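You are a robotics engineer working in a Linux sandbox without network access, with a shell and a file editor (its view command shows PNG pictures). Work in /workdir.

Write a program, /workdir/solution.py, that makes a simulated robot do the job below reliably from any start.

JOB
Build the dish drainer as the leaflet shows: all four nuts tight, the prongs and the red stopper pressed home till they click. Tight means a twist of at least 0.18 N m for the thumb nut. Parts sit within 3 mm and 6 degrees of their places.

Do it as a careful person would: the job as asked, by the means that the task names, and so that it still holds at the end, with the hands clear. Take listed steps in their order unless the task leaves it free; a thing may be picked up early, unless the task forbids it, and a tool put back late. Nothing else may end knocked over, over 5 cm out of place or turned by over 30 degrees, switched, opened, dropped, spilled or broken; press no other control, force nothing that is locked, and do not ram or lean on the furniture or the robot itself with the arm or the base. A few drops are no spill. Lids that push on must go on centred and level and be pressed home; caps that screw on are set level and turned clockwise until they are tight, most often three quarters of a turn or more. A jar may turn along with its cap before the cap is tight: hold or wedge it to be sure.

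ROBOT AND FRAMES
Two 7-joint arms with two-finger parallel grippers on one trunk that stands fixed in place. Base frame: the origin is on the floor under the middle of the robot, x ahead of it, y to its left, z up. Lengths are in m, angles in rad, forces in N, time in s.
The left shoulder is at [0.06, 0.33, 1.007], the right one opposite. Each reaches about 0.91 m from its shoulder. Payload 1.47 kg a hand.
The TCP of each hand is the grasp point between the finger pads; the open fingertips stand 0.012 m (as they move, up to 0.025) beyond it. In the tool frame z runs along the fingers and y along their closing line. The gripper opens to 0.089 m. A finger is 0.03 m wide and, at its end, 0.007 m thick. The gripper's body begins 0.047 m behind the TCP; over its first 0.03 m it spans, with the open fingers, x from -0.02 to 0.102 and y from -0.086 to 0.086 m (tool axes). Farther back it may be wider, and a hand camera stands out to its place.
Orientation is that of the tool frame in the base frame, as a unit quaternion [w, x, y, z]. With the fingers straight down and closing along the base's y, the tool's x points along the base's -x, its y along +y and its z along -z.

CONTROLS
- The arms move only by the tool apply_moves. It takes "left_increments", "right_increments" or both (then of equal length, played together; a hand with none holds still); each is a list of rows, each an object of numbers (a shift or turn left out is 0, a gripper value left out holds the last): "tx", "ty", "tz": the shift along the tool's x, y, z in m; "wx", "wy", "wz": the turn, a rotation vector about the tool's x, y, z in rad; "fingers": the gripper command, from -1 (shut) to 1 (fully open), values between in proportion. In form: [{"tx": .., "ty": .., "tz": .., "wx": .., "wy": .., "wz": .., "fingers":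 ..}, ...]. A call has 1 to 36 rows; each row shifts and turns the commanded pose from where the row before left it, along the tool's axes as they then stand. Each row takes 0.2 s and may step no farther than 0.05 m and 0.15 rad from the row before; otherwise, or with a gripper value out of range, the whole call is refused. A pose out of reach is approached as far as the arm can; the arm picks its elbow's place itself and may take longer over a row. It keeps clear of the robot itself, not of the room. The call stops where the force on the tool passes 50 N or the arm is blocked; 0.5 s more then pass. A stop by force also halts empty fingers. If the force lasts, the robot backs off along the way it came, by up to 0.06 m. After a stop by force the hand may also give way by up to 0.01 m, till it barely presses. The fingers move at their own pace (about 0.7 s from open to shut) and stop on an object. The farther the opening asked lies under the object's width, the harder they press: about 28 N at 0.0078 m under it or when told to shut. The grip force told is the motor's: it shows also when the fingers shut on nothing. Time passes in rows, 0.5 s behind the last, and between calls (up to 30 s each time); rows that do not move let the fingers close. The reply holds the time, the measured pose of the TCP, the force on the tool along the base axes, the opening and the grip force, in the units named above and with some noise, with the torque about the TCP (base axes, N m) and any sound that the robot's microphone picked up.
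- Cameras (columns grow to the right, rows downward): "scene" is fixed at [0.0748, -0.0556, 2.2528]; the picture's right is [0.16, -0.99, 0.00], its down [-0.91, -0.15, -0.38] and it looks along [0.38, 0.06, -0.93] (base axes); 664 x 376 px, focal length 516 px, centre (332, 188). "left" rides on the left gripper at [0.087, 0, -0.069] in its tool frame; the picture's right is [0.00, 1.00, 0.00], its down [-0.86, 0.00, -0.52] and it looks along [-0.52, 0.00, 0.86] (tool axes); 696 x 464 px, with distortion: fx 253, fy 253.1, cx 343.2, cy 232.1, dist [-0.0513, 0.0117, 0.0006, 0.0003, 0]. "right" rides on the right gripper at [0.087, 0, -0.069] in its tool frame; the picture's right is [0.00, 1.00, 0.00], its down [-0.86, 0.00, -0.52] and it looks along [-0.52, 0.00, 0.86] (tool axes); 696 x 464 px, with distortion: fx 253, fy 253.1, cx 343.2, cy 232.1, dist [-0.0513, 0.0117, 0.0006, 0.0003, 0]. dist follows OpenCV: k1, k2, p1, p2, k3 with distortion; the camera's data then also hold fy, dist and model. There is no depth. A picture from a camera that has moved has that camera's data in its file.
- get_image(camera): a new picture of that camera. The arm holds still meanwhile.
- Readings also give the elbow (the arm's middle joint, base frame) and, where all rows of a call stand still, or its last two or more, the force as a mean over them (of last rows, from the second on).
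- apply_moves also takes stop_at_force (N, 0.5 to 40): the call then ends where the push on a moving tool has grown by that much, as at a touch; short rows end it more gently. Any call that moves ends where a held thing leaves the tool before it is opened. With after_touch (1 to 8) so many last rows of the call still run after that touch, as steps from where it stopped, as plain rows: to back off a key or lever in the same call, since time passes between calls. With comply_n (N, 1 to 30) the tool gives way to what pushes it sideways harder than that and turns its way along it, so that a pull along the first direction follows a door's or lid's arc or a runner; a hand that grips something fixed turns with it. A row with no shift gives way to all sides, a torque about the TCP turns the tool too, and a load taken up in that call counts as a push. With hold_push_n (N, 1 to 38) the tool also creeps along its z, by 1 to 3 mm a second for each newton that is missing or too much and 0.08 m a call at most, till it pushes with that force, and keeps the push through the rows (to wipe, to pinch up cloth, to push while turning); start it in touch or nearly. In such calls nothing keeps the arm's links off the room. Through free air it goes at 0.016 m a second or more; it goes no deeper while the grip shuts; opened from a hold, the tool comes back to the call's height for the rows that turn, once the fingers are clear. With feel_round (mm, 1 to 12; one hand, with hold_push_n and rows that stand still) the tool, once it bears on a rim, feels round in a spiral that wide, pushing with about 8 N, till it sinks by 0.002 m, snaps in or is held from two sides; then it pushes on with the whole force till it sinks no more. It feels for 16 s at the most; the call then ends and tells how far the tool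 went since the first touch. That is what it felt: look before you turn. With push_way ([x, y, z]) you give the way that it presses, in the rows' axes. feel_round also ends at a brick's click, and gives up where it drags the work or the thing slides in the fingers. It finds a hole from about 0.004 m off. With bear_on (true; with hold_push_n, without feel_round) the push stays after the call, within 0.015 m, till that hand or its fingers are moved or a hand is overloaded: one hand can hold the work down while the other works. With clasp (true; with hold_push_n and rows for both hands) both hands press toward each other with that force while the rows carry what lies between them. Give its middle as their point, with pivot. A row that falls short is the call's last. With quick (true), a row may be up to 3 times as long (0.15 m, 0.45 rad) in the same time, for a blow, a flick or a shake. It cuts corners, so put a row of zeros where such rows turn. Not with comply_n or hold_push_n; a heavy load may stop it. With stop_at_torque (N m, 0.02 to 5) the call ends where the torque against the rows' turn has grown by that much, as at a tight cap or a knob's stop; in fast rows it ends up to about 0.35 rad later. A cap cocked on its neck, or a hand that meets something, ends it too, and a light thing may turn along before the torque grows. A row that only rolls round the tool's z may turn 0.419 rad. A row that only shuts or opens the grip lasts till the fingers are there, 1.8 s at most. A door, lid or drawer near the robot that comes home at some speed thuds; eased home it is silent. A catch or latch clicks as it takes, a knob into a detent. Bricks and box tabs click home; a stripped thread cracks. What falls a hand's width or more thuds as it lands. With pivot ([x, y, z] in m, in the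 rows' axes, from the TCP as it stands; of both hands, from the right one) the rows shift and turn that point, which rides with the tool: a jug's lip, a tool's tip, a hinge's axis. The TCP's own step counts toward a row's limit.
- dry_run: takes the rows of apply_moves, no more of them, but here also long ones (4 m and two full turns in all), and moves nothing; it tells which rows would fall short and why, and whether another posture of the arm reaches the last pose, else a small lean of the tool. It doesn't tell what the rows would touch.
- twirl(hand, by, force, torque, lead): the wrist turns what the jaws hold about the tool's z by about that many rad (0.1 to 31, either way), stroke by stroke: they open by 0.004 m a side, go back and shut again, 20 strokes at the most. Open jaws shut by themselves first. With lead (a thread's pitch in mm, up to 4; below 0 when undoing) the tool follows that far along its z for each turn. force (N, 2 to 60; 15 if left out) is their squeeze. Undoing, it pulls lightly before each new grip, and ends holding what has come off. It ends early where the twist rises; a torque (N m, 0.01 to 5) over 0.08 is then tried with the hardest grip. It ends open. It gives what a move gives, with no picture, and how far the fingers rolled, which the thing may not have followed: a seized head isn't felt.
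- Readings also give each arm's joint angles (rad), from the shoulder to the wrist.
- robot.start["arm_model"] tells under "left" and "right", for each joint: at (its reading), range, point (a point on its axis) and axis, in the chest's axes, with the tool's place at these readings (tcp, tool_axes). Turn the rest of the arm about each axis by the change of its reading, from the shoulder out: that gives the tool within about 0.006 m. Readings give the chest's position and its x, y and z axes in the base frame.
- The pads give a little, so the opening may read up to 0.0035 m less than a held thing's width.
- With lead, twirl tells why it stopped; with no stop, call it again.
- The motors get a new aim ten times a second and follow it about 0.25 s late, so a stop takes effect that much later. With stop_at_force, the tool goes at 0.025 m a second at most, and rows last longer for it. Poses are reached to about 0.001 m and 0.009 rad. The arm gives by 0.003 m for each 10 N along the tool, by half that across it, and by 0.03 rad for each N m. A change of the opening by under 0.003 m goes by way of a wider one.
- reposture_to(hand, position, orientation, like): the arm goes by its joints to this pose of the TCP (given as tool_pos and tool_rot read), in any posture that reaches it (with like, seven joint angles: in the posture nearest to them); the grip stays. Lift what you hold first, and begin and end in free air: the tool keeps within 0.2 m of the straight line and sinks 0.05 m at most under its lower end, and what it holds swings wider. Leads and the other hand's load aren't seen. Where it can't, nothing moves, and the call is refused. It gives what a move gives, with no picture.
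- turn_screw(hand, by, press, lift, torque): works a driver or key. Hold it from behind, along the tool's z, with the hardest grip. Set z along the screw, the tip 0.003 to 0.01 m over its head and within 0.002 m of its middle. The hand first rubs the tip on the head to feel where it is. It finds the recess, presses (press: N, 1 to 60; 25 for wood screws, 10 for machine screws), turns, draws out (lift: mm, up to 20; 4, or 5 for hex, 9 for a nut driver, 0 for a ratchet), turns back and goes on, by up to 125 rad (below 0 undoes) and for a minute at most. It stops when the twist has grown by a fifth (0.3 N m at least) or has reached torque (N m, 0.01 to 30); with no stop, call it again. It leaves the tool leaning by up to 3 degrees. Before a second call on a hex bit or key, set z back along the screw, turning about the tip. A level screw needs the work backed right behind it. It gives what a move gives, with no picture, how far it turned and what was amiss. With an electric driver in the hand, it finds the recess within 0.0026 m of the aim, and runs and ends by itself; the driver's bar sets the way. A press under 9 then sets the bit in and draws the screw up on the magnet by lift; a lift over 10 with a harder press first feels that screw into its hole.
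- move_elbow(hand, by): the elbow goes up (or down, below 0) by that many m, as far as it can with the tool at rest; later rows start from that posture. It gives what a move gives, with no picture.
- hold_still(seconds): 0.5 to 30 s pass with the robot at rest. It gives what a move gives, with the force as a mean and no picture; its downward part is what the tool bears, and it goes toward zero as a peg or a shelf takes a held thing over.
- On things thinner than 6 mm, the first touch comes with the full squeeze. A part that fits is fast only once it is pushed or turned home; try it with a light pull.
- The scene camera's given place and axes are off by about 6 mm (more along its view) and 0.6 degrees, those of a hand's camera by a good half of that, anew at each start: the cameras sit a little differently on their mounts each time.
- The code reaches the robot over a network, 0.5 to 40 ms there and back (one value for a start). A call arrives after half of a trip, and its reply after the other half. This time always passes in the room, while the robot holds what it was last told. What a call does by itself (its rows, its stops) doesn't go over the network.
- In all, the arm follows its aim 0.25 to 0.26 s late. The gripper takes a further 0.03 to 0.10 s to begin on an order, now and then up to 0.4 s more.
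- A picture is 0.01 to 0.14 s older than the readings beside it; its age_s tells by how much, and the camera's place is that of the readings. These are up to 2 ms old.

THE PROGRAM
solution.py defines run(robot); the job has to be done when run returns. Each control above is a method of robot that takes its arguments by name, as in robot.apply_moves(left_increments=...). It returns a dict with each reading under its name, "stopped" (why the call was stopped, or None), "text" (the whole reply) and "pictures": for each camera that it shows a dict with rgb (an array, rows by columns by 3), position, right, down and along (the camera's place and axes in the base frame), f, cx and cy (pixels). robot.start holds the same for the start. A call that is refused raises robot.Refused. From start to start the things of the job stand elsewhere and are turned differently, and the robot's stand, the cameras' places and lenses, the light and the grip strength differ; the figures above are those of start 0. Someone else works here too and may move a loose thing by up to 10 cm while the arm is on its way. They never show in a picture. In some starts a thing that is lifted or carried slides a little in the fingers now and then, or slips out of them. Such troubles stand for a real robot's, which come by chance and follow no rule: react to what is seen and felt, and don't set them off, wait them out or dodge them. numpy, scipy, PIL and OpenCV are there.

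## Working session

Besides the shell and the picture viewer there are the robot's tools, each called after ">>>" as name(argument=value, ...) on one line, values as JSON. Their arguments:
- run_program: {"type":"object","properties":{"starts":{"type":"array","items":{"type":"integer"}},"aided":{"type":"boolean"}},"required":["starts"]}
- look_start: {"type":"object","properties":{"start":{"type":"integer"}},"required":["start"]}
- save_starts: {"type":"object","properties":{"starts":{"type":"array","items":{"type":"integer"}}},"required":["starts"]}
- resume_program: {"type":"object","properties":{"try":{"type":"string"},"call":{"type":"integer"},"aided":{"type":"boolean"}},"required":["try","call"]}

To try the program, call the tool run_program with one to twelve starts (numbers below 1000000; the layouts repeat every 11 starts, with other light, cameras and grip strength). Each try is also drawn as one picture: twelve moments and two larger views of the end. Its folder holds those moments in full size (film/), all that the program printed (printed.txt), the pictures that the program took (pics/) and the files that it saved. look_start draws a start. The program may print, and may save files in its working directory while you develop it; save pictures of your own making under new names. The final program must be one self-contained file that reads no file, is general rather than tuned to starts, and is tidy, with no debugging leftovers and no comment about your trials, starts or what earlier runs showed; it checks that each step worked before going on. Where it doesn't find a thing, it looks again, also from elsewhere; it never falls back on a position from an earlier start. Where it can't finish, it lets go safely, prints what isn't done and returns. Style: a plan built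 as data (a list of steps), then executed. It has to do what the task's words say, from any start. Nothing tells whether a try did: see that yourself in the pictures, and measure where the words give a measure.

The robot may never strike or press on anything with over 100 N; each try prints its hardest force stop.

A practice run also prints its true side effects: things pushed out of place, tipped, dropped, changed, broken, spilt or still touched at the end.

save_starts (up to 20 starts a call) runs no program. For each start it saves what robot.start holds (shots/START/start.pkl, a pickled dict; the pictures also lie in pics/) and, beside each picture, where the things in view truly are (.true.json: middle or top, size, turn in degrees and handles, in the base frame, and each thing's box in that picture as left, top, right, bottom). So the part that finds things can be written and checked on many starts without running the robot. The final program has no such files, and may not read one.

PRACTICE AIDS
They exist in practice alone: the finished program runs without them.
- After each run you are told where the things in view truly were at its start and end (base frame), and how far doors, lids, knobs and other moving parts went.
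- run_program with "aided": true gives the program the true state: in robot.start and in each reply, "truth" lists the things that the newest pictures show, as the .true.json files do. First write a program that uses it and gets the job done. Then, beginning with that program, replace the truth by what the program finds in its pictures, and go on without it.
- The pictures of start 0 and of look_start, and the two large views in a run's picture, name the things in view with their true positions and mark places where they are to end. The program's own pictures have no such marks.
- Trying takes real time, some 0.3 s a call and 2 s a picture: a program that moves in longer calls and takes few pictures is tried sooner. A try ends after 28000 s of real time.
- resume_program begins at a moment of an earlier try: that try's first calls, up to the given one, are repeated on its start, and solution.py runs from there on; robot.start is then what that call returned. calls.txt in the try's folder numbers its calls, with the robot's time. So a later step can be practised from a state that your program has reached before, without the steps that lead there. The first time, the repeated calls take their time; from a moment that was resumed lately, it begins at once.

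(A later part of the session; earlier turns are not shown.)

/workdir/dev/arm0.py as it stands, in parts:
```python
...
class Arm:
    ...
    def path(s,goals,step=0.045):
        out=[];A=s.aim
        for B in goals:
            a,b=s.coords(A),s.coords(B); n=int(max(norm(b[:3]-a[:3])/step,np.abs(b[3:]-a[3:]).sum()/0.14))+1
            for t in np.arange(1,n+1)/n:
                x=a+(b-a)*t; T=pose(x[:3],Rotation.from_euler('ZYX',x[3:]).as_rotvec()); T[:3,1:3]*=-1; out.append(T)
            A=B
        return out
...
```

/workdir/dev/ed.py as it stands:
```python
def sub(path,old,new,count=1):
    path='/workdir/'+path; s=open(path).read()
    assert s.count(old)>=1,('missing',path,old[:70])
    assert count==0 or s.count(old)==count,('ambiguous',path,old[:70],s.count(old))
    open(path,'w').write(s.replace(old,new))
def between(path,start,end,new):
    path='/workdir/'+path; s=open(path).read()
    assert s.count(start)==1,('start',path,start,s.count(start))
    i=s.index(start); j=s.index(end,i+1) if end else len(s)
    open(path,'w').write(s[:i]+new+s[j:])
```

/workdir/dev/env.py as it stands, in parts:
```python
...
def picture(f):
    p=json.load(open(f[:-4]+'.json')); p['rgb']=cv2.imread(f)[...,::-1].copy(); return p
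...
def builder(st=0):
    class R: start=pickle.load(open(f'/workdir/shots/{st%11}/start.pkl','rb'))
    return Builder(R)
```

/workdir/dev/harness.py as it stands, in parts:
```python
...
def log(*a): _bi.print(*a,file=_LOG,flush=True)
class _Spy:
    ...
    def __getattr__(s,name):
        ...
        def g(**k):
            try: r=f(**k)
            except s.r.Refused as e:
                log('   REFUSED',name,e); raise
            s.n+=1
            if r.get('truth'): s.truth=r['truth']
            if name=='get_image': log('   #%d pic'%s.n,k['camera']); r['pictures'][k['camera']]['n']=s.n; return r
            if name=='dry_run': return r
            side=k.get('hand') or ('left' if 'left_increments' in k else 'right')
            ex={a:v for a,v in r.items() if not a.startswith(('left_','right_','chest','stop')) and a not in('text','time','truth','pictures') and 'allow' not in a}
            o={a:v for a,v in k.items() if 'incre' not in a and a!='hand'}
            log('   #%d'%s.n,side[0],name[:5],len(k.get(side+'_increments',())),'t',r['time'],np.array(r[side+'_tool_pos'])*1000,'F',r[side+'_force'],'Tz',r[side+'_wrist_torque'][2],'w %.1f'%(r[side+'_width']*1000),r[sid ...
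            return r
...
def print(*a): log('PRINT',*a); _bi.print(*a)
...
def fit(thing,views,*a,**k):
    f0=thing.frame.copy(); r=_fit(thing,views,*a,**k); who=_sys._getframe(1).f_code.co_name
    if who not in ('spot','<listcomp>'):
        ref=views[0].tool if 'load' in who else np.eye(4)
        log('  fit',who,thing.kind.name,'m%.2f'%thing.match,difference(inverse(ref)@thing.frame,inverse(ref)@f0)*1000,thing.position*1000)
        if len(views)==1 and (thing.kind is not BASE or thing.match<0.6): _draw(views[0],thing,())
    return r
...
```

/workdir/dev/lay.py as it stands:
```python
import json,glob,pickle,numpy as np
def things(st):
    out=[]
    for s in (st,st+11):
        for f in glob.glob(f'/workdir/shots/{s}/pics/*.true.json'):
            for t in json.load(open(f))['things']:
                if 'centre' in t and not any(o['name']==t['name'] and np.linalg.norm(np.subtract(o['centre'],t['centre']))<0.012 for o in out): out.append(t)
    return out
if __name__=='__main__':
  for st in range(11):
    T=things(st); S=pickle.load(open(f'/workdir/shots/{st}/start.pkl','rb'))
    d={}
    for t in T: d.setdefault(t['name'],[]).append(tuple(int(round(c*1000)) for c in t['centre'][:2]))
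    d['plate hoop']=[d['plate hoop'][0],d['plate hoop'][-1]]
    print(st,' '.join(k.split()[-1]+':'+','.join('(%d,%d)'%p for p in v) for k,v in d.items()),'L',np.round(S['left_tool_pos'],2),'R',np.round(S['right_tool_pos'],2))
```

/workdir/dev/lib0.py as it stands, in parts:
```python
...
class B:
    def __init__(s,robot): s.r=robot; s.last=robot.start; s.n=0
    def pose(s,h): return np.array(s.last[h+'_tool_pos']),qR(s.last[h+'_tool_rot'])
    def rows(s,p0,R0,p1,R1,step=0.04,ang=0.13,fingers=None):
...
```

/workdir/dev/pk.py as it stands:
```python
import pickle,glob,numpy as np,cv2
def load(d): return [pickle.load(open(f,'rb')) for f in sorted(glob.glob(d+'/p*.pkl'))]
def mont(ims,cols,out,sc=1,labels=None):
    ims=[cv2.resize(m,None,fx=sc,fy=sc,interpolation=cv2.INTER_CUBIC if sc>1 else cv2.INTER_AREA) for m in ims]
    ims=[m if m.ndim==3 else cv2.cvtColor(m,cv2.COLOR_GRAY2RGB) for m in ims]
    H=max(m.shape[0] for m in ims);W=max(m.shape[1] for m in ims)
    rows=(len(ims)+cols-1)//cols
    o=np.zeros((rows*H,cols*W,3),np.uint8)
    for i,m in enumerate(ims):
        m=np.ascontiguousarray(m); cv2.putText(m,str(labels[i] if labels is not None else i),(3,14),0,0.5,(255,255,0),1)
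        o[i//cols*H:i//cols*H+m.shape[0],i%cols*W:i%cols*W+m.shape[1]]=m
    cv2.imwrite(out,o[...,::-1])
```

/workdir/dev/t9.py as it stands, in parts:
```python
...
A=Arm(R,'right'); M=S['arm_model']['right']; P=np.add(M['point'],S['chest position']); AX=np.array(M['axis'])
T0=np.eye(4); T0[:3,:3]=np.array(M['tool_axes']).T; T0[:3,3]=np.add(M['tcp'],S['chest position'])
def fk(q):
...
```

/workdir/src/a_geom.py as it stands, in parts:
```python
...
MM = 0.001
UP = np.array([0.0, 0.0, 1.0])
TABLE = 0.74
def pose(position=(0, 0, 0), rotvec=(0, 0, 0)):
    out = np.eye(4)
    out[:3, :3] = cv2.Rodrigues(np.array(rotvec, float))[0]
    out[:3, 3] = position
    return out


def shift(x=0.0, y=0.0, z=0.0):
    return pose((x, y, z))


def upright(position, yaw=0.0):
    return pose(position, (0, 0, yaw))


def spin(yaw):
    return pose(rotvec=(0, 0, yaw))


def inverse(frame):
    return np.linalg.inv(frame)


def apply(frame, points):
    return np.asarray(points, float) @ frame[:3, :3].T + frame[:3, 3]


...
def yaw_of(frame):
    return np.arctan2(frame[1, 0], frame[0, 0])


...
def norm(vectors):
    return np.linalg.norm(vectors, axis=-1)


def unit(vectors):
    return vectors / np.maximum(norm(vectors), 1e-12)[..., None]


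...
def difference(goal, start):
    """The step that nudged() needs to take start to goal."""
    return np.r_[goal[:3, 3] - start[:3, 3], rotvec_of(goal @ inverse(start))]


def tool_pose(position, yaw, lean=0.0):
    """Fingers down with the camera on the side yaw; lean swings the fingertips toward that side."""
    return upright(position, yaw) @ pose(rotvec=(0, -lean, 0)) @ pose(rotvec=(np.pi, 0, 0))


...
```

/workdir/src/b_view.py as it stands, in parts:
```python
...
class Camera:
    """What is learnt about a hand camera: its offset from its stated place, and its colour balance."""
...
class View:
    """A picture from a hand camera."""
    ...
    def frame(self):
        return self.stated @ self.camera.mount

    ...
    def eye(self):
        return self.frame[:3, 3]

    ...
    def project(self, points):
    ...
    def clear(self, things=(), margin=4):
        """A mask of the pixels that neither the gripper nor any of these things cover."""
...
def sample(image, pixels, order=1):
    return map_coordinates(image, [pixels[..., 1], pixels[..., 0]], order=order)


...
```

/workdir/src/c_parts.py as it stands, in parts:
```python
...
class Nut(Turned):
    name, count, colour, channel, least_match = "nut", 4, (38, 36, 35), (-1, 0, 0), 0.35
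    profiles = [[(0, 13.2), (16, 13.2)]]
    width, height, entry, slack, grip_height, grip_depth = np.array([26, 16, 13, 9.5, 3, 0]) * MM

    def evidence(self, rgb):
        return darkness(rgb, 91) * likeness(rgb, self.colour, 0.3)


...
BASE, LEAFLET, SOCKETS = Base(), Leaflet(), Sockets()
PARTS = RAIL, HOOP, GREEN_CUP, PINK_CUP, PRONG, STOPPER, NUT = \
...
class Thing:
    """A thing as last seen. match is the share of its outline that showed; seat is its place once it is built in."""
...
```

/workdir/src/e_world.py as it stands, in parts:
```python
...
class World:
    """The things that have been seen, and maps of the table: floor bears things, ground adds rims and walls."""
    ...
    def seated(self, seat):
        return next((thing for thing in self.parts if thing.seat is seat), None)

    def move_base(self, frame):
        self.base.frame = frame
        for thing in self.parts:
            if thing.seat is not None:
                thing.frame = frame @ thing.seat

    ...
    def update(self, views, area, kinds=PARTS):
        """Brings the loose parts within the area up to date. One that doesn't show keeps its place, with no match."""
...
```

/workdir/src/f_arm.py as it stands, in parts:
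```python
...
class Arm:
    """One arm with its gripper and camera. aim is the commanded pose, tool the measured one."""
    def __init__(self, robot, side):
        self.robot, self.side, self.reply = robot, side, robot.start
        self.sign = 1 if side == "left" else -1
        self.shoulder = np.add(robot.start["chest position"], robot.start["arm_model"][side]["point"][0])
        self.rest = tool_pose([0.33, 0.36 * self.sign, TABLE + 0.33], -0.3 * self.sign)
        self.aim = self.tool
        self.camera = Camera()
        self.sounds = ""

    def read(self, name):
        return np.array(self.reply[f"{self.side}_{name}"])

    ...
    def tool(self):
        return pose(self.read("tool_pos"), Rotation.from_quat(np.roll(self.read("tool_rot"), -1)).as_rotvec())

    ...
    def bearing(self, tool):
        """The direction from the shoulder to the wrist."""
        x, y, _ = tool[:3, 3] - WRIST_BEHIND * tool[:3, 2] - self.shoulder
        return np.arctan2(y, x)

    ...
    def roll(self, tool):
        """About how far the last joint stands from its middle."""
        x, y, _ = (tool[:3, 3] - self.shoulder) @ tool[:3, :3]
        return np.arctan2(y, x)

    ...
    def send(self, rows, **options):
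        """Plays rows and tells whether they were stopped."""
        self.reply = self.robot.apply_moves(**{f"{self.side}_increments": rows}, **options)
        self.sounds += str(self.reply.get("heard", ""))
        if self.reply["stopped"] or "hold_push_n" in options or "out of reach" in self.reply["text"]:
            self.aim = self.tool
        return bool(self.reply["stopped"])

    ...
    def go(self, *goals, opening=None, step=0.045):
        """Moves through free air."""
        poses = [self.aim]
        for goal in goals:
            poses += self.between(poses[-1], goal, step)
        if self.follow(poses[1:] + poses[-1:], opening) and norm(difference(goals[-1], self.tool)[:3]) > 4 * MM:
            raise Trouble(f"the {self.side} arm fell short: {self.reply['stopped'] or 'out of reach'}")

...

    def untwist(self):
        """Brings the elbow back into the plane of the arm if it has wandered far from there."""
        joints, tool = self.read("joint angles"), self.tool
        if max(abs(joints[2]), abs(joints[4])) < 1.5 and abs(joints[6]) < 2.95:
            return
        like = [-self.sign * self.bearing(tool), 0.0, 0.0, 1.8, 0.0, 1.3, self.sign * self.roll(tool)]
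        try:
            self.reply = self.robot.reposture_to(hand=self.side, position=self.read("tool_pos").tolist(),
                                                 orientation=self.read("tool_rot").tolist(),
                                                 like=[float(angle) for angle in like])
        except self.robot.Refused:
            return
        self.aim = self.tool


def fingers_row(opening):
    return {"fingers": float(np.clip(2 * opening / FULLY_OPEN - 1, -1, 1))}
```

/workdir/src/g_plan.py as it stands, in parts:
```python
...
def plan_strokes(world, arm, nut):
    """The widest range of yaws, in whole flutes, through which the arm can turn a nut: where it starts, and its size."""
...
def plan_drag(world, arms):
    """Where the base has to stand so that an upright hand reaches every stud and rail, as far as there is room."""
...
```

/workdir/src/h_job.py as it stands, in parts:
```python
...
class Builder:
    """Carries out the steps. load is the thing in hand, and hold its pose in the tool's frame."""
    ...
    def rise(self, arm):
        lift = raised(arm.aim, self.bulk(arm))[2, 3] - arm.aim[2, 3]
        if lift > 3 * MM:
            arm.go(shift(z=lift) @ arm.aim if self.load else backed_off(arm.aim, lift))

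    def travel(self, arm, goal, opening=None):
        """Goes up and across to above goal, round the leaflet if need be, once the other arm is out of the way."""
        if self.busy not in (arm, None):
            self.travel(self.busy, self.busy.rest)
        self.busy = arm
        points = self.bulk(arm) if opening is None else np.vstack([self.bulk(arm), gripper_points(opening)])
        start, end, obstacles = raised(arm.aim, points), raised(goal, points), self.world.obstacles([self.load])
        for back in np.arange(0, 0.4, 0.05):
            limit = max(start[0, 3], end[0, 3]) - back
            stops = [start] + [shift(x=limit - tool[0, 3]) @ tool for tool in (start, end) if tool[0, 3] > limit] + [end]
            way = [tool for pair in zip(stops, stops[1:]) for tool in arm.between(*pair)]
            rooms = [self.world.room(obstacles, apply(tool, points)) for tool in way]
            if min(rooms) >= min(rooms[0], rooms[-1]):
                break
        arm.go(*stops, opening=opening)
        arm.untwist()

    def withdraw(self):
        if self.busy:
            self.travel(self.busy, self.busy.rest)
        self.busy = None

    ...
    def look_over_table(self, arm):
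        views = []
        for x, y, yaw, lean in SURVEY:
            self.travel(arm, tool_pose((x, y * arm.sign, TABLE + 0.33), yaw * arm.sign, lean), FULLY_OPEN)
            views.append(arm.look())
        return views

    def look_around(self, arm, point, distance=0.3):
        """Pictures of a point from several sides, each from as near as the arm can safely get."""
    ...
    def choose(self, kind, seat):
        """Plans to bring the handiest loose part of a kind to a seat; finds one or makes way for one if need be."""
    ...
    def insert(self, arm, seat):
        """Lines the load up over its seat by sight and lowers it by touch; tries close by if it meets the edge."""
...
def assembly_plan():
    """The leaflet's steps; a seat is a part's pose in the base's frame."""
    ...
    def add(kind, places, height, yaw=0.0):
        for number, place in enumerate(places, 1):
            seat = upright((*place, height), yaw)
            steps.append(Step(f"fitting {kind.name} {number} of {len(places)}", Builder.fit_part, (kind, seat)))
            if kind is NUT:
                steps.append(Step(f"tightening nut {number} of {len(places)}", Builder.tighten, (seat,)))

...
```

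```bash
cd /workdir && cat >> dev/env.py <<'EOF'
import re
def logpics(run):
    ns=[int(m.group(1)) for m in re.finditer(r'#(\d+) pic',open(f'/workdir/runs/{run}/log.txt').read())]
    fs=[f for f in sorted(glob.glob(f'/workdir/runs/{run}/pics/*.png'),key=lambda f:int(os.path.basename(f).split('_')[0])) if '/000_' not in f]
    if len(fs)>len(ns): fs=fs[-len(ns):]
    return dict(zip(ns,fs))
def state(run,n):
    fs=sorted(glob.glob(f'/workdir/runs/{run}/s[0-9]*.pkl'))
    S=pickle.load(open(([f for f in fs if int(f[-8:-4])<=n] or fs[:1])[-1],'rb'))
    if S['maps'] is None: S['maps']=pickle.load(open(fs[0],'rb'))['maps']
    return S
def logview(run,n):
    f=logpics(run)[n]; S=state(run,n); side='left' if 'left' in f else 'right'
    c=Camera(); c.mount,c.balance=S['cams'][side=='right']
    w=88.7
    for m in re.finditer(r'#(\d+) %s \w+ .* w ([\d.]+) '%side[0],open(f'/workdir/runs/{run}/log.txt').read()):
        if int(m.group(1))<n: w=float(m.group(2))
    return View(picture(f),c,w/1000)
def world(run,n):
    S=state(run,n); W=World(); W.table,W.floor,W.ground=S['maps']; W.base=Thing(BASE,S['base']); W.leaflet=Thing(LEAFLET,S['leaflet'])
    for k,f,seat,m in S['parts']:
        t=Thing(PARTS[k],f); t.match=m; t.seat=seat; W.parts.append(t)
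    return W
EOF
cat > dev/t11.py <<'EOF'
from env import *
ims=[]
for run,ns in (('014_start133',(109,188,355,357)),('014_start136',(117,196,280,282)),('014_start138',(122,201,280,369))):
    print(run,len(logpics(run)))
    for n in ns:
        v=logview(run,n); c=v.project(apply(v.tool,[0,0,0.018]))
        m=cv2.getRectSubPix(v.raw,(110,100),(float(c[0]),float(c[1])))
        m=(255*np.clip(m/140.,0,1)**0.6).astype(np.uint8)
        ims.append(cv2.resize(m,None,fx=3.5,fy=3.5,interpolation=cv2.INTER_CUBIC))
cv2.imwrite('tmp/a.png',np.vstack([np.hstack(ims[i:i+4]) for i in (0,4,8)])[...,::-1])
EOF
python dev/t11.py
```

```text
014_start133 115
014_start136 101
014_start138 162
```

View /workdir/tmp/a.png

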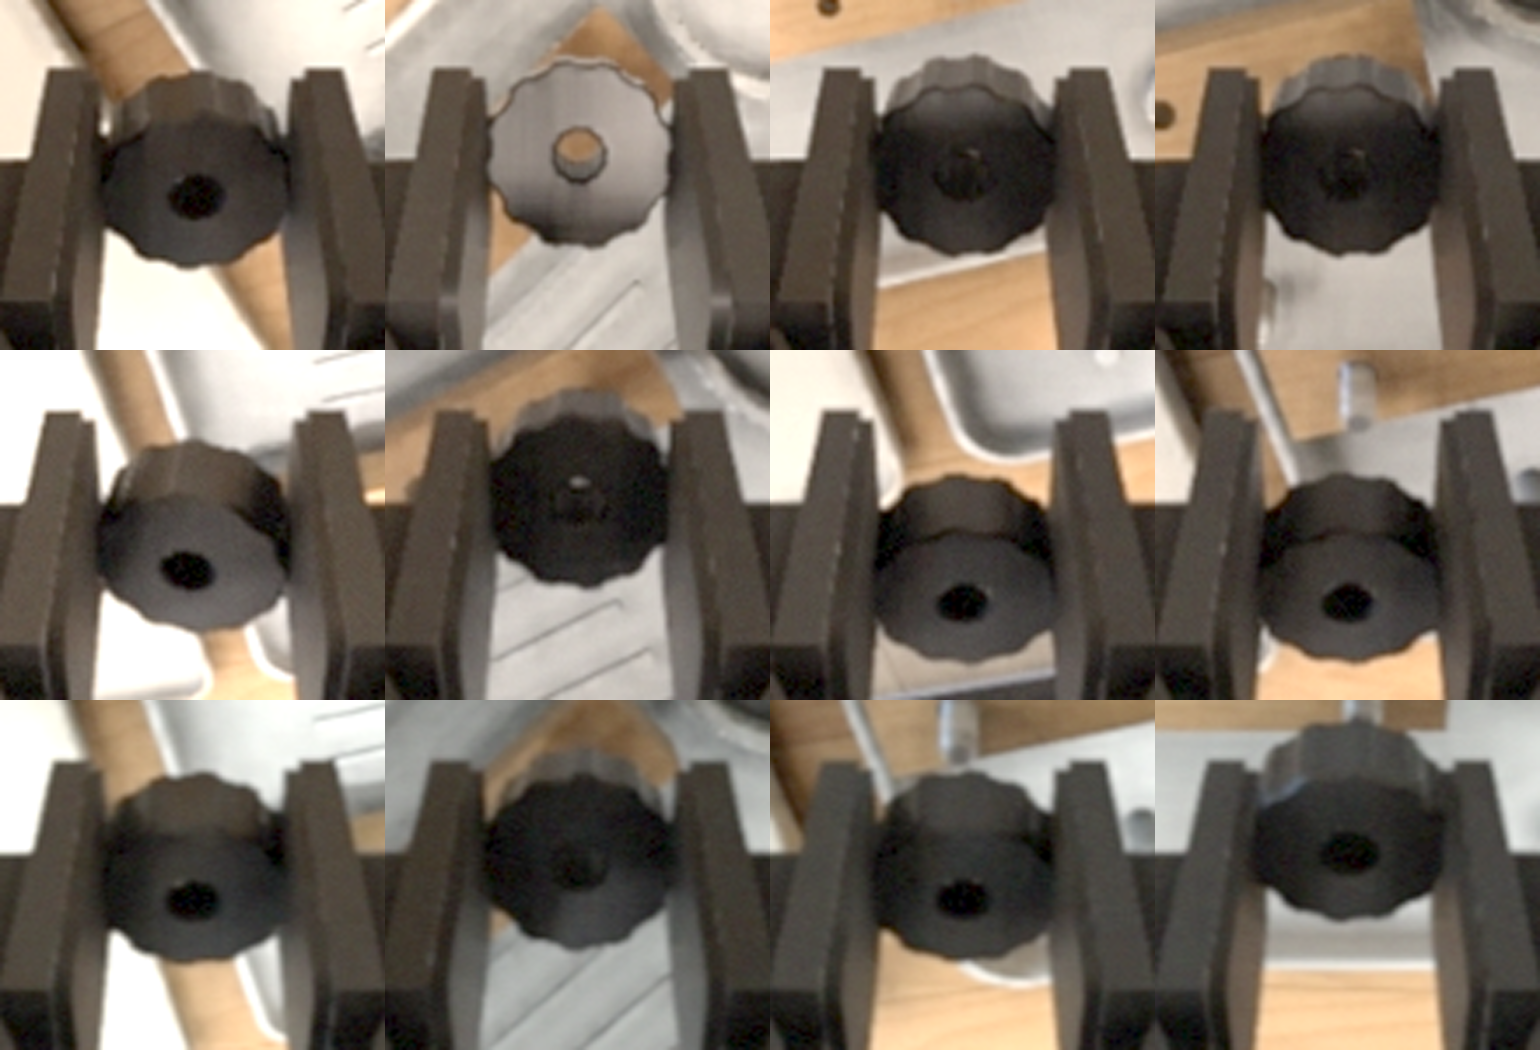

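```bash
cd /workdir && cat > dev/t11.py <<'EOF'
from env import *
c=[]
for run in ('014_start133','014_start138','014_start136','011_start122','010_start122'):
  for n in logpics(run):
    if 'scene' in logpics(run)[n]: continue
    if n<60 or n>420: continue
    v=logview(run,n); W=world(run,n); cl=v.clear()
    for t in W.parts:
        if t.kind is NUT:
            d=t.position-v.eye; el=np.arcsin(-d[2]/norm(d)); p=v.project(t.position+.008*UP)
            if d@v.frame[:3,2]>0.03 and sample(cl,p[None],0)[0] and el<0.72: c.append((norm(d)*el,run,n,el,norm(d),p,v))
c.sort(key=lambda x:x[0]); ims=[]
for _,run,n,el,d,p,v in c[:15]:
    print(run,n,round(el,2),round(d,2),end='; ')
    m=cv2.getRectSubPix(v.raw,(60,60),(float(p[0]),float(p[1]))); m=(255*np.clip(m/160.,0,1)**0.6).astype(np.uint8)
    ims.append(cv2.resize(m,None,fx=4,fy=4,interpolation=cv2.INTER_CUBIC))
cv2.imwrite('tmp/a.png',np.vstack([np.hstack(ims[i:i+5]) for i in (0,5,10)])[...,::-1])
EOF
sed -i 's/^def logpics/@lru_cache(None)\ndef logpics/' dev/env.py; time python dev/t11.py
```

```text
014_start136 85 0.5 0.24; 014_start136 85 0.57 0.22; 014_start138 97 0.42 0.29; 014_start136 85 0.43 0.29; 014_start136 85 0.67 0.19; 011_start122 91 0.55 0.23; 014_start133 84 0.55 0.23; 011_start122 91 0.35 0.36; 014_start133 84 0.35 0.36; 014_start133 103 0.62 0.24; 011_start122 110 0.63 0.24; 011_start122 356 0.51 0.31; 014_start133 357 0.57 0.28; 014_start138 280 0.44 0.37; 014_start136 196 0.54 0.3; 
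real	0m5.771s
user	0m3.806s
sys	0m0.867s
```

View /workdir/tmp/a.png

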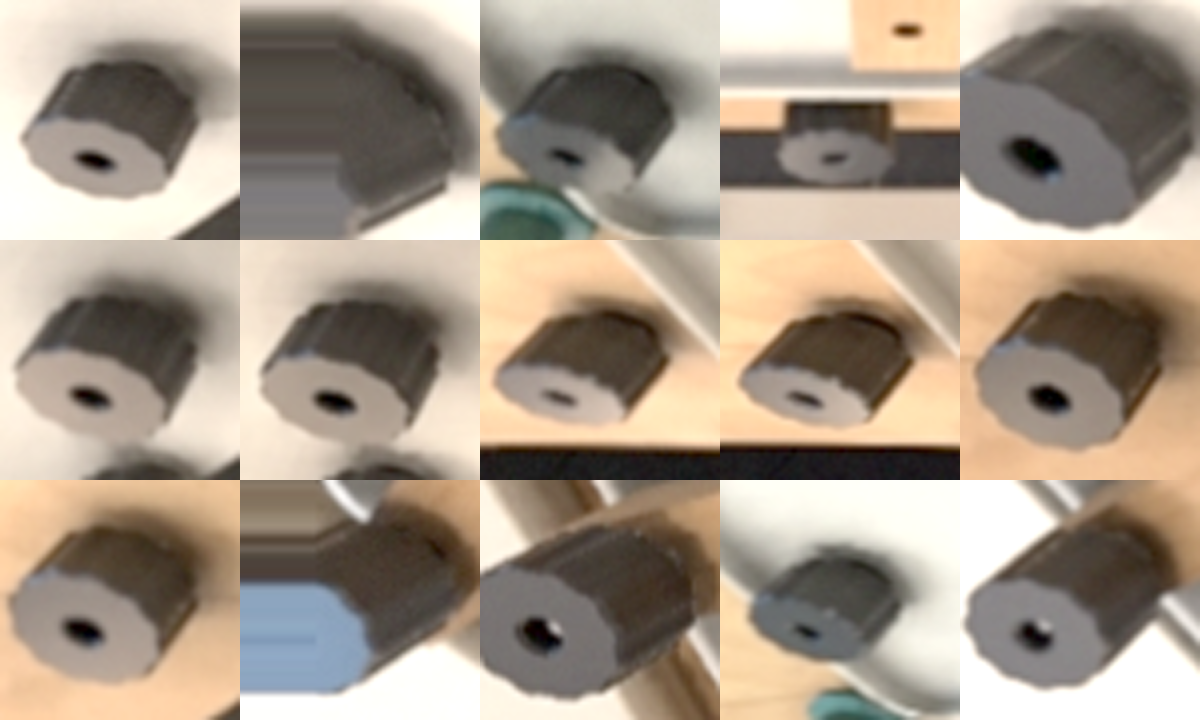

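```bash
cd /workdir && cat >> dev/env.py <<'EOF'
def nums(s): return np.array([float(x) for x in re.findall(r'-?\d+\.?\d*',s)])
def inhands(run,name):
    L=open(f'/workdir/runs/{run}/log.txt').read().split('\n'); out=[]
    for i,l in enumerate(L):
        if l.startswith('  inhand '+name):
            n=int(re.search(r'#(\d+) pic',' '.join(L[i-6:i][::-1])).group(1)); v=logview(run,n); k=[p for p in PARTS if p.name==name][0]
            e=nums(l); p=nums(L[i-1])[-3:]*MM
            out.append((n,v,p+v.tool[:3,:3]@e[:3]*MM,e[3],p))
    return out
EOF
cat > dev/t11.py <<'EOF'
from env import *
D=[d for run in ('014_start133','014_start138','014_start136') for d in inhands(run,'nut') if d[3]<3]
for z0,r in product((2,3,4,5,6),(12.6,12.9,13.2)):
    class N(Nut): profiles=[[(0,8),(z0,8)],[(z0,r),(16,r)]]
    k=N(); E=[];M=[]
    for n,v,p,tilt,_ in D:
        t=fit(Thing(k,upright(p)),[v],np.array([1.5*MM,.7*MM,0.1*MM,.005,.01,0]),upright(p,yaw_of(v.tool)),(3,2,2,2))
        E.append((t.position-p)@spin(yaw_of(v.tool))[:3,:3]/MM); M.append(t.match)
    print(z0,r,np.mean(M).round(2),np.min(M).round(2),np.mean(E,0),np.std(E,0))
EOF
python dev/t11.py; grep -h 'inhand' runs/01[1-4]*/log.txt | python -c "
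import sys,re
for l in sys.stdin:
    e=[float(x) for x in re.findall(r'-?\d+\.?\d*',l)]
    if max(map(abs,e[:3]))>2.5 or e[3]>3: print(l.strip())
" | grep -v hoop | head -30; grep -l 'left the tool' runs/*/log.txt
```

```text
2 12.6 0.52 0.18 [-0.04 -0.09 -0.01] [0.31 0.16 0.01]
2 12.9 0.45 0.09 [ 0.03  0.03 -0.01] [0.41 0.25 0.01]
2 13.2 0.39 0.06 [ 0.01 -0.01 -0.  ] [0.65 0.31 0.  ]
3 12.6 0.71 0.46 [ 0.06 -0.18 -0.01] [0.41 0.24 0.01]
3 12.9 0.5 0.33 [ 0.05 -0.12 -0.01] [0.27 0.21 0.01]
3 13.2 0.45 0.19 [ 0.03 -0.06 -0.01] [0.45 0.24 0.  ]
4 12.6 0.88 0.61 [ 0.39 -0.21 -0.  ] [0.5  0.27 0.01]
4 12.9 0.73 0.46 [ 0.31 -0.21 -0.01] [0.42 0.23 0.01]
4 13.2 0.51 0.38 [ 0.12 -0.18 -0.01] [0.3 0.2 0. ]
5 12.6 0.75 0.56 [ 0.69 -0.17  0.01] [0.52 0.26 0.  ]
5 12.9 0.89 0.72 [ 0.69 -0.21 -0.01] [0.53 0.27 0.01]
5 13.2 0.72 0.47 [ 0.6  -0.23 -0.02] [0.46 0.25 0.  ]
6 12.6 0.51 0.33 [ 0.83 -0.07  0.01] [0.53 0.15 0.  ]
6 12.9 0.75 0.62 [ 0.99 -0.19  0.  ] [0.58 0.25 0.01]
6 13.2 0.83 0.56 [ 0.99 -0.23 -0.01] [0.57 0.27 0.01]
inhand nut err(tool) [ 1.4 -0.4 -1.2] tilt 4 est 0.2
inhand nut err(tool) [ 3.2 -0.1 -1.8] tilt 4 est 0.2
inhand nut err(tool) [-0.4 -0.8 -1.1] tilt 9 est 0.2
inhand nut err(tool) [ 0.1 -0.7 -1.1] tilt 9 est 0.2
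inhand nut err(tool) [ 2.6 -0.3 -2.8] tilt 2 est 0.2
inhand nut err(tool) [-6.8 -0.5 -2.5] tilt 1 est 0.1
inhand nut err(tool) [-6.1  0.  -3. ] tilt 1 est 0.1
inhand green cup err(tool) [-0.5  1.8 -6.6] tilt 6 est 1.6
inhand green cup err(tool) [ -2.    2.7 -25.1] tilt 11 est 0.5
inhand green cup err(tool) [ -5.8   0.9 -25.4] tilt 10 est 0.5
inhand green cup err(tool) [ -1.    1.2 -18.4] tilt 4 est 0.4
runs/007_start29/log.txt
runs/014_start132/log.txt
```

```bash
cd /workdir && grep -nE 'PRINT|spot rail|fit relocate|pick_up' runs/014_start131/log.txt | cut -c1-220 | head -50; python - <<'EOF'
import sys; sys.path.insert(0,'dev')
import lay
for t in lay.things(10):
    if 'rail' in t['name']: print(t['name'],t['centre'],t['yaw'])
EOF
ls runs/014_start131/*.jpg | head -30 | tr '\n' ' '
```

```text
29:PRINT #19 finding the parts: the leaflet wasn't found
81:  spot rail [582.8 300.  742. ] s0.58 m0.66 [415.9 307.7 742. ] s0.34 m0.59
82:  spot rail [583.  298.5 744. ] s0.58 m0.95 [414.7 308.5 740. ] s0.34 m0.67
104:> pick_up ('rail', 'left', array([583. , 298.5, 744. ]), 'cost 0.7 lean 0.15')
107:  spot rail [583.1 297.8 744. ] s0.72 m0.97
109:  fit relocate rail m0.97 [ 0. -0.  0.  0.  0.  0.] [583.1 297.8 744. ]
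112:  fit relocate rail m0.95 [-0.3  0.   0.   0.   0.   0.4] [582.8 297.8 744. ]
139:> pick_up ('rail', 'left', array([414.7, 308.5, 740. ]), 'cost 4.8 lean -0.30')
142:  spot rail [415.4 308.  740. ] s0.56 m0.57
144:  fit relocate rail m0.58 [ 0.  -0.   0.   0.   0.   0.4] [415.4 308.  740. ]
147:  fit relocate rail m0.37 [ 0.1 -0.1  0.   0.   0.  -1.8] [415.5 307.9 740. ]
157:  spot rail [415.  308.2 740. ] s0.57 m0.68
160:PRINT #97 fitting rail 2 of 2: the rail isn't where it was
163:> pick_up ('rail', 'left', array([415. , 308.2, 740. ]), 'cost 4.8 lean -0.30')
166:  spot rail
168:  fit relocate rail m0.52 [0.3 0.  0.  0.  0.  0.3] [415.3 308.3 740. ]
178:  spot rail [415.1 308.1 740. ] s0.57 m0.72
181:PRINT #107 fitting rail 2 of 2: the rail isn't where it was
184:> pick_up ('rail', 'left', array([415.1, 308.1, 740. ]), 'cost 5.0 lean 0.00')
187:  spot rail
189:  fit relocate rail m0.52 [ 0.2 -0.3  0.   0.   0.   1.7] [415.3 307.8 740. ]
199:  spot rail [415.1 308.1 740. ] s0.58 m0.70
202:PRINT #117 fitting rail 2 of 2: the rail isn't where it was
205:> pick_up ('rail', 'left', array([415.1, 308.1, 740. ]), 'cost 5.0 lean 0.00')
208:  spot rail
210:  fit relocate rail m0.47 [ 0.1 -0.1  0.   0.   0.  -0.3] [415.1 308.  740. ]
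220:  spot rail [415.  308.1 740. ] s0.59 m0.67
223:PRINT #127 fitting rail 2 of 2: the rail isn't where it was
225:PRINT Not done fitting rail 2 of 2
beech rail [0.583, 0.298, 0.752] -176.0
beech rail [0.415, 0.308, 0.748] 93.0
runs/014_start131/d0068_rail.jpg runs/014_start131/d0070_rail.jpg runs/014_start131/d0076_rail.jpg runs/014_start131/d0078_rail.jpg runs/014_start131/d0085_rail.jpg runs/014_start131/d0087_rail.jpg runs/014_start131/d0089_rail.jpg runs/014_start131/d0099_rail.jpg runs/014_start131/d0109_rail.jpg runs/014_start131/d0119_rail.jpg 
```

```bash
cd /workdir && grep -nE "truth.*hoop|FINAL|torque': 0.18|PRINT" runs/014_start138/log.txt | sed -E 's/ j \[[^]]*\]//; s/ +/ /g' | cut -c1-230
```

```text
81:PRINT #50 bringing the base within reach: the pink cup isn't where it was
635: #452 r apply 12 t 695.7 [619.2 72.6 859.9] F [-0.5, 0.1, -0.3] Tz -0.19 w 4.8 25.9 {'stop_at_torque': 0.18} STOP stopped in row 6 (right hand): the torque grew by the amount asked; the commanded pose is now the measured one 
641: truth [(' hoop', [-112, 27, 67], 1, 1)]
673: #472 r apply 12 t 718.3 [619. 41.9 862. ] F [0.8, -0.6, 0.6] Tz -0.11 w 4.7 26.0 {'stop_at_torque': 0.18} STOP stopped in row 8 (right hand): the torque grew by the amount asked; the commanded pose is now the measured one 
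679: truth [(' hoop', [-82, 26, 67], 1, 1)]
712: #492 r apply 12 t 741.8 [619.9 11.5 861. ] F [-0.5, 1.1, 0.3] Tz -0.23 w 4.7 26.3 {'stop_at_torque': 0.18} STOP stopped in row 7 (right hand): the torque grew by the amount asked; the commanded pose is now the measured one 
718: truth [(' hoop', [-52, 27, 67], 1, 2)]
750: #512 r apply 12 t 764.3 [623.3 -17.4 860.2] F [-1.0, 0.1, -0.2] Tz -0.08 w 5.0 25.8 {'stop_at_torque': 0.18} STOP stopped in row 4 (right hand): the torque grew by the amount asked; the commanded pose is now the measured one 
756: truth [(' hoop', [-17, 27, 67], 0, 8)]
789: #532 r apply 12 t 788.0 [621.4 -48.3 861. ] F [-0.6, -0.6, -0.4] Tz -0.08 w 4.7 25.7 {'stop_at_torque': 0.18} STOP stopped in row 6 (right hand): the torque grew by the amount asked; the commanded pose is now the measured one
795: truth [(' hoop', [14, 28, 67], 0, 8)]
828: #552 r apply 12 t 811.5 [623. -76.2 861.4] F [0.2, -0.5, -0.3] Tz -0.11 w 4.5 26.2 {'stop_at_torque': 0.18} STOP stopped in row 8 (right hand): the torque grew by the amount asked; the commanded pose is now the measured one 
834: truth [(' hoop', [39, 27, 67], 1, 0)]
955:PRINT #655 fitting stopper 1 of 1: the stopper met nothing at its place
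973:PRINT #664 fitting stopper 1 of 1: the stopper isn't where it was
996:PRINT #676 fitting stopper 1 of 1: the stopper isn't where it was
1018:PRINT #686 fitting stopper 1 of 1: the base isn't where it was
1028:PRINT Not done fitting stopper 1 of 1
1068:PRINT #714 fitting green cup 1 of 1: the green cup met nothing at its place
1087:PRINT #723 fitting green cup 1 of 1: the green cup isn't where it was
1211:PRINT #817 fitting green cup 1 of 1: the green cup wouldn't go into its place
1268:PRINT Not done fitting green cup 1 of 1
1413: FINAL [('base', [0, 0, 24], 0), ('rail', [-37, -29, 28], 0), ('rail', [-37, 82, 28], 0), ('hoop', [-87, 26, 67], 8), ('hoop', [-117, 27, 67], 8), ('hoop', [-17, 27, 67], 8), ('hoop', [4, 26, 67], 8), ('hoop', [-47, 27, 67], 
```

```bash
cd /workdir && cat dev/t6.py dev/t7.py dev/t10.py; grep -h repos runs/01*/log.txt | cut -c1-420 | head -3; grep -h -B1 repos runs/01*/log.txt | grep -v repos | cut -c1-200 | head -4; python - <<'EOF'
import pickle
S=pickle.load(open('/workdir/shots/10/start.pkl','rb')); print(S['arm_model']['right']['range'], S['arm_model']['left']['range'])
EOF
```

```text
from env import *
ims=[];out={}
for st in range(110,121):
    V=survey_views(st); vs=V['left']+V['right']; W=World(); t0=time.time()
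    W.base=fit(Thing(BASE,true_base(st)),vs); W.leaflet=fit(sweep(LEAFLET,np.eye(4),vs,WORK_AREA,TABLE,1)[0],vs)
    W.update(vs,WORK_AREA,[RAIL]); W.map_table(vs); W.parts=[]; W.update(vs,WORK_AREA); W.map_table(vs)
    print(st,len(W.parts),(W.leaflet.position*1000).round(),' '.join('%s(%d,%d,%d)'%(t.kind.name[0],*t.position[:2]*1000,W.floor_at(t.position)*1000-739.5) for t in W.parts if t.kind in(PRONG,STOPPER,NUT)),round(time.time()-t0))
    H=W.heights(); m=cv2.applyColorMap(np.clip(np.sqrt(np.maximum(H-TABLE,0)/0.3)*255,0,255).astype(np.uint8),cv2.COLORMAP_TURBO)[...,::-1].copy(); m[W.table==0]//=2
    ims.append(m.transpose(1,0,2)[::-1,::-1][80:530,40:-40])
    out[st]=(W.table,W.floor,W.ground,W.base.frame,W.leaflet.frame,[(PARTS.index(t.kind),t.frame) for t in W.parts])
mont(ims,4,'tmp/m.png',0.55,range(11)); pickle.dump(out,open('dev/worlds.pkl','wb'))
from env import *
class R: start=pickle.load(open('/workdir/shots/0/start.pkl','rb'))
def builder(st):
    B=Builder(R); W=B.world; d=pickle.load(open('/workdir/dev/worlds.pkl','rb'))[st]
    W.table,W.floor,W.ground=d[:3]; W.base=Thing(BASE,d[3]); W.leaflet=Thing(LEAFLET,d[4]); W.parts=[Thing(PARTS[k],f) for k,f in d[5]]
    for t in W.parts: t.match=1
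    return B
def simulate(B):
    W=B.world; out=[]
    def pick(c): B.load=c.thing
    def down(a,p): out.append('[%s %s>%d,%d]'%(a.side[0],B.load.kind.name[:2],*p[:2,3]*1000)); B.load.frame=p; B.load=None
    B.pick_up=pick; B.set_down=down
    goal=Thing(BASE,plan_drag(W,B.arms)); d=norm(goal.position-W.base.position); out.append('drag%d'%(d*1000))
    if d>0.004:
        class Stop(Exception): pass
        def tr(a,*k): out.append(a.side[0]); raise Stop
        B.travel=tr
        try: B.draw_near()
        except Stop: pass
        except Trouble as e: out.append('FAIL '+str(e))
        W.move_base(goal.frame)
    for s in assembly_plan()[2:]:
        try:
            if s.action is Builder.fit_part:
                c=B.choose(*s.arguments); c.thing.seat=s.arguments[1]; W.move_base(W.base.frame)
                out.append('%s%s%.0f'%(c.thing.kind.name[0],c.arm.side[0].upper(),c.cost)+('/%.0f'%(10*np.arcsin(c.grip[2,0])) if abs(c.grip[2,0])>.01 else ''))
            elif s.action is Builder.tighten and W.seated(*s.arguments): out.append('t'+''.join('%d'%round(plan_strokes(W,a,W.seated(*s.arguments))[1]/FLUTE) for a in B.arms))
        except Trouble as e: out.append('FAIL '+str(e))
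    return out
if __name__=='__main__':
  for st in range(110,121):
    t0=time.time(); print(st%11,*simulate(builder(st)),'%ds'%(time.time()-t0))
from env import *
ims=[]
for st in range(130,141):
    vs,cams=run_views(f'014_start{st}'); B=builder(st); B.find_base(vs,cams)
    L=[fit(t,vs) for t in sweep(LEAFLET,np.eye(4),vs,WORK_AREA,TABLE,3)]
    print(st,'base m%.2f'%B.world.base.match,['%s y%.2f s%.2f m%.2f'%((t.position[:2]*1000).round(),wrap(yaw_of(t.frame)),t.score,t.match) for t in L])
    if st in(135,137,139): ims+=[draw(v,L[:1]) for v in(vs[2],vs[3],vs[6])]
mont(ims,3,'tmp/a.png',0.8)
   #48 l repos 0 t 106.6 [533.9 218.9 949.7] F [-0.3, -0.2, -0.3] Tz -0.01 w 88.9 0.1 j [ 0.7 -0.3 -0.4  2. ] {'position': [0.5341, 0.2193, 0.95], 'orientation': [-0.129, 0.735, 0.648, 0.149], 'like': [0.41880160050288934, 0.0, 0.0, 1.8, 0.0, 1.3, 1.712120399373077]}  
   #75 l repos 0 t 157.5 [546.1 300.5 889. ] F [-0.4, -0.7, 0.5] Tz 0.01 w 41.6 0.0 j [ 0.1 -0.   0.   0. ] {'position': [0.5463, 0.3005, 0.8896], 'orientation': [0.002, 1.0, -0.003, 0.001], 'like': [0.058619477414628696, 0.0, 0.0, 1.8, 0.0, 1.3, 0.05364854845868651]}  
   #92 l repos 0 t 186.2 [546.  319.3 966.6] F [0.3, -1.4, 0.0] Tz -0.03 w 88.3 0.1 j [ 0.  -0.   0.1 -1.6] {'position': [0.546, 0.319, 0.966], 'orientation': [0.035, 0.707, -0.705, 0.035], 'like': [-0.027628669373847208, 0.0, 0.0, 1.8, 0.0, 1.3, -1.5537924212517547]}  
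   #47 l apply 11 t 103.3 [534.1 219.3 950. ] F [0.2, -0.2, 0.0] Tz -0.03 w 88.9 0.0 j [-1.6  1.8  0.   1.7]   
--
   #74 l apply 16 t 154.7 [546.3 300.5 889.6] F [0.1, 0.0, 0.0] Tz 0.04 w 41.6 0.0 j [-1.8  1.7  0.7 -0.4]   
--
[[-3.05433, 3.05433], [-2.02458, 2.05949], [-3.05433, 3.05433], [-0.05236, 3.15905], [-3.05433, 3.05433], [-1.65806, 3.10669], [-3.05433, 3.05433]] [[-3.05433, 3.05433], [-2.02458, 2.05949], [-3.05433, 3.05433], [-0.05236, 3.15905], [-3.05433, 3.05433], [-1.65806, 3.10669], [-3.05433, 3.05433]]
```

```bash
cd /workdir && cp -r src bak/src_$(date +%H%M) && python - <<'EOF'
import sys; sys.path.insert(0,'dev')
from ed import *
between('src/f_arm.py','    def untwist(self):','def fingers_row','''    def untwist(self, limit):
        """Turns the upper arm back toward the plane of the arm, or the elbow would swing out sideways."""
        joints = self.read("joint angles")
        if abs(joints[2]) < limit:
            return
        joints[[0, 2]] = -self.sign * self.bearing(self.tool), 0.0
        try:
            self.reply = self.robot.reposture_to(hand=self.side, position=self.read("tool_pos").tolist(),
                                                 orientation=self.read("tool_rot").tolist(), like=joints.tolist())
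        except self.robot.Refused:
            return
        self.aim = self.tool


''')
sub('src/f_arm.py','tool_pose([0.33, 0.36 * self.sign, TABLE + 0.33], -0.3 * self.sign)','tool_pose([0.38, 0.37 * self.sign, TABLE + 0.3], -0.3 * self.sign)')
sub('src/h_job.py','        arm.untwist()\n','        arm.untwist(1.0 if self.load else 0.3)\n')
sub('src/c_parts.py','profiles = [[(0, 13.2), (16, 13.2)]]','profiles = [[(0, 9), (4.3, 9)], [(4.3, 12.7), (16, 12.7)]]')
EOF
cat > dev/t12.py <<'EOF'
from env import *
import t7
class Fake:
    class Refused(Exception): pass
    def __init__(s,st):
        s.start=S=pickle.load(open(f'/workdir/shots/{st}/start.pkl','rb')); s.q={h:np.array(S[h+'_joint angles']) for h in('left','right')}; s.rec=[]; s.tag=''; s.dev=[]
        s.aim={h:s.fk(h,s.q[h])[2] for h in s.q}; s.start=dict(S,**s.reply())
    def fk(s,h,q):
        M=s.start['arm_model'][h]; c=s.start['chest position']; P=np.add(M['point'],c); T0=np.eye(4); T0[:3,:3]=Rotation.from_matrix(np.array(M['tool_axes']).T).as_matrix(); T0[:3,3]=np.add(M['tcp'],c)
        T=np.eye(4); pts=[];ax=[]
        for p,a,d in zip(P,unit(np.array(M['axis'])),q-np.array(M['at'])):
            R=pose(p,a*d); R[:3,3]-=R[:3,:3]@p; T=T@R; pts.append(T[:3,:3]@p+T[:3,3]); ax.append(T[:3,:3]@a)
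        return np.array(pts),np.array(ax),T@T0
    def ik(s,h,q,goal,n=3,like=None):
        for _ in range(n):
            pts,ax,T=s.fk(h,q); J=np.c_[np.cross(ax,T[:3,3]-pts),ax].T; Ji=np.linalg.pinv(J)
            q=q+Ji@difference(goal,T)+(0 if like is None else 0.3*(np.eye(7)-Ji@J)@(like-q))
        return q
    def reply(s):
        r=dict(stopped=None,text='')
        for h in s.q: r.update({h+'_tool_pos':s.aim[h][:3,3],h+'_tool_rot':np.roll(Rotation.from_matrix(s.aim[h][:3,:3]).as_quat(),1),h+'_width':0.04,h+'_joint angles':s.q[h].copy()})
        return r
    def apply_moves(s,**k):
        h='left' if 'left_increments' in k else 'right'
        for row in k[h+'_increments']:
            v=[row.get(a,0) for a in('tx','ty','tz','wx','wy','wz')]; s.aim[h]=s.aim[h]@pose(v[:3],v[3:]); s.q[h]=s.ik(h,s.q[h],s.aim[h])
            s.rec.append((h,s.tag,s.q[h],s.fk(h,s.q[h])[0],s.aim[h][:3,3]))
        return s.reply()
    def reposture_to(s,hand,position,orientation,like):
        q0=s.q[hand]; s.q[hand]=s.ik(hand,s.ik(hand,q0,s.aim[hand],15,np.array(like)),s.aim[hand]); s.dev.append(norm(s.fk(hand,(q0+s.q[hand])/2)[2][:3,3]-s.aim[hand][:3,3])); return s.reply()
for st in map(int,sys.argv[1:]):
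    R=Fake(st); t7.R=R; B=t7.builder(110+st); W=B.world
    Arm.look=lambda s:None
    for arm in B.arms:
        inward = spin(-arm.sign * max(arm.sign * arm.bearing(arm.aim) + 0.1, 0))
        ahead = shift(*arm.shoulder) @ inward @ shift(*-arm.shoulder) @ arm.aim
        arm.go(shift(z=arm.rest[2, 3] - ahead[2, 3]) @ ahead, arm.rest); arm.untwist(0.3)
    R.tag='survey'
    for a in B.arms: B.look_over_table(a)
    R.tag='around'
    for a in B.arms[::-1]: B.look_around(a,W.base.position)
    W.move_base(plan_drag(W,B.arms))
    def visit(a,tool): B.travel(a,tool); a.go(tool); B.rise(a)
    def pick(c): R.tag=c.thing.kind.name; visit(c.arm,c.thing.frame@c.grip); B.load=c.thing; B.hold=inverse(c.grip)
    def down(a,p): visit(a,p@inverse(B.hold)); B.load.frame=p; B.load=None
    B.pick_up=pick; B.set_down=down
    for s in assembly_plan()[2:]:
        if s.action is Builder.fit_part:
            c=B.choose(*s.arguments); pick(c); down(c.arm,c.target); c.thing.seat=s.arguments[1]
        else:
            nut=W.seated(*s.arguments); a=max(B.arms,key=lambda arm: plan_strokes(W, arm, nut)[1] + 0.6 * (arm is B.busy)); visit(a,plan_strokes(W,a,nut)[0])
    B.withdraw()
    rr=[r for r in R.rec if r[0]=='right']; w=min(rr,key=lambda r:r[3][3,1]); Q=np.abs([r[2] for r in R.rec])
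    rows=np.flatnonzero(W.table.any(1)); cols=np.flatnonzero(W.table.any(0)); wall=-.9+.002*rows[0]; near=.002*cols[0]
    def gap(r):
        P=np.vstack([np.linspace(a,b,8) for a,b in zip(r[3][3:],np.vstack([r[3][4:],r[4]]))]); return norm(P-np.c_[np.clip(P[:,0],near-.4,near+.08),0*P[:,0]+wall+.07,np.minimum(P[:,2],1.21)]).min()
    g=min(rr[12:],key=gap)
    print(st,'wall %.2f near %.2f'%(wall,near),'elbow',w[3][3],w[1],'gap %.3f'%gap(g),g[1],g[4],'qmax',Q.max(0)[[0,2,4,6]],'n',len(R.dev),'dev %.3f'%max(R.dev),flush=True)
EOF
(OMP_NUM_THREADS=1 python dev/t12.py 0 2 4 6 8 10 > tmp/o1 2>&1 &  OMP_NUM_THREADS=1 python dev/t12.py 1 3 5 7 9 > tmp/o2 2>&1; wait); cat tmp/o1 tmp/o2
```

```text
0 wall -0.68 near 0.40 elbow [-0.05 -0.4   1.28] around gap 0.184 pink cup [ 0.69 -0.47  0.94] qmax [2.12 1.39 1.47 2.65] n 10 dev 0.022
2 wall -0.63 near 0.35 elbow [ 0.01 -0.54  1.21] prong gap 0.023 prong [ 0.4  -0.33  1.03] qmax [2.45 2.03 1.28 2.87] n 8 dev 0.026
4 wall -0.67 near 0.45 elbow [-0.04 -0.41  1.27] around gap 0.118 stopper [ 0.65 -0.48  0.9 ] qmax [0.94 1.   0.77 2.74] n 9 dev 0.007
6 wall -0.72 near 0.40 elbow [-0.04 -0.45  1.26] around gap 0.190 hoop [ 0.67 -0.47  0.96] qmax [1.02 0.95 0.85 2.72] n 9 dev 0.010
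8 wall -0.63 near 0.36 elbow [-0.03 -0.47  1.25] around gap 0.098 around [ 0.38 -0.37  1.04] qmax [1.05 1.16 0.87 2.6 ] n 6 dev 0.013
10 wall -0.67 near 0.40 elbow [-0.04 -0.42  1.27] around gap 0.128 green cup [ 0.54 -0.49  0.94] qmax [1.28 1.06 1.34 2.72] n 10 dev 0.016
1 wall -0.77 near 0.45 elbow [-0.04 -0.43  1.27] around gap 0.185 green cup [ 0.78 -0.6   0.94] qmax [0.94 0.99 0.83 2.69] n 11 dev 0.007
3 wall -0.72 near 0.30 elbow [ 0.05 -0.46  1.27]  gap 0.118 stopper [ 0.33 -0.54  0.77] qmax [1.4  0.86 0.86 2.42] n 10 dev 0.010
5 wall -0.63 near 0.36 elbow [-0.04 -0.45  1.26] around gap 0.121 around [ 0.38 -0.37  1.04] qmax [1.02 0.89 0.86 2.7 ] n 7 dev 0.010
7 wall -0.63 near 0.21 elbow [-0.03 -0.47  1.25] around gap 0.098 around [ 0.38 -0.37  1.04] qmax [1.18 1.05 0.89 2.82] n 12 dev 0.020
Traceback (most recent call last):
  File "/workdir/dev/t12.py", line 49, in <module>
    c=B.choose(*s.arguments); pick(c); down(c.arm,c.target); c.thing.seat=s.arguments[1]
  File "/workdir/src/h_job.py", line 206, in choose
    raise Trouble(f"no hand can bring a {kind.name} to its place")
env.Trouble: no hand can bring a nut to its place
```

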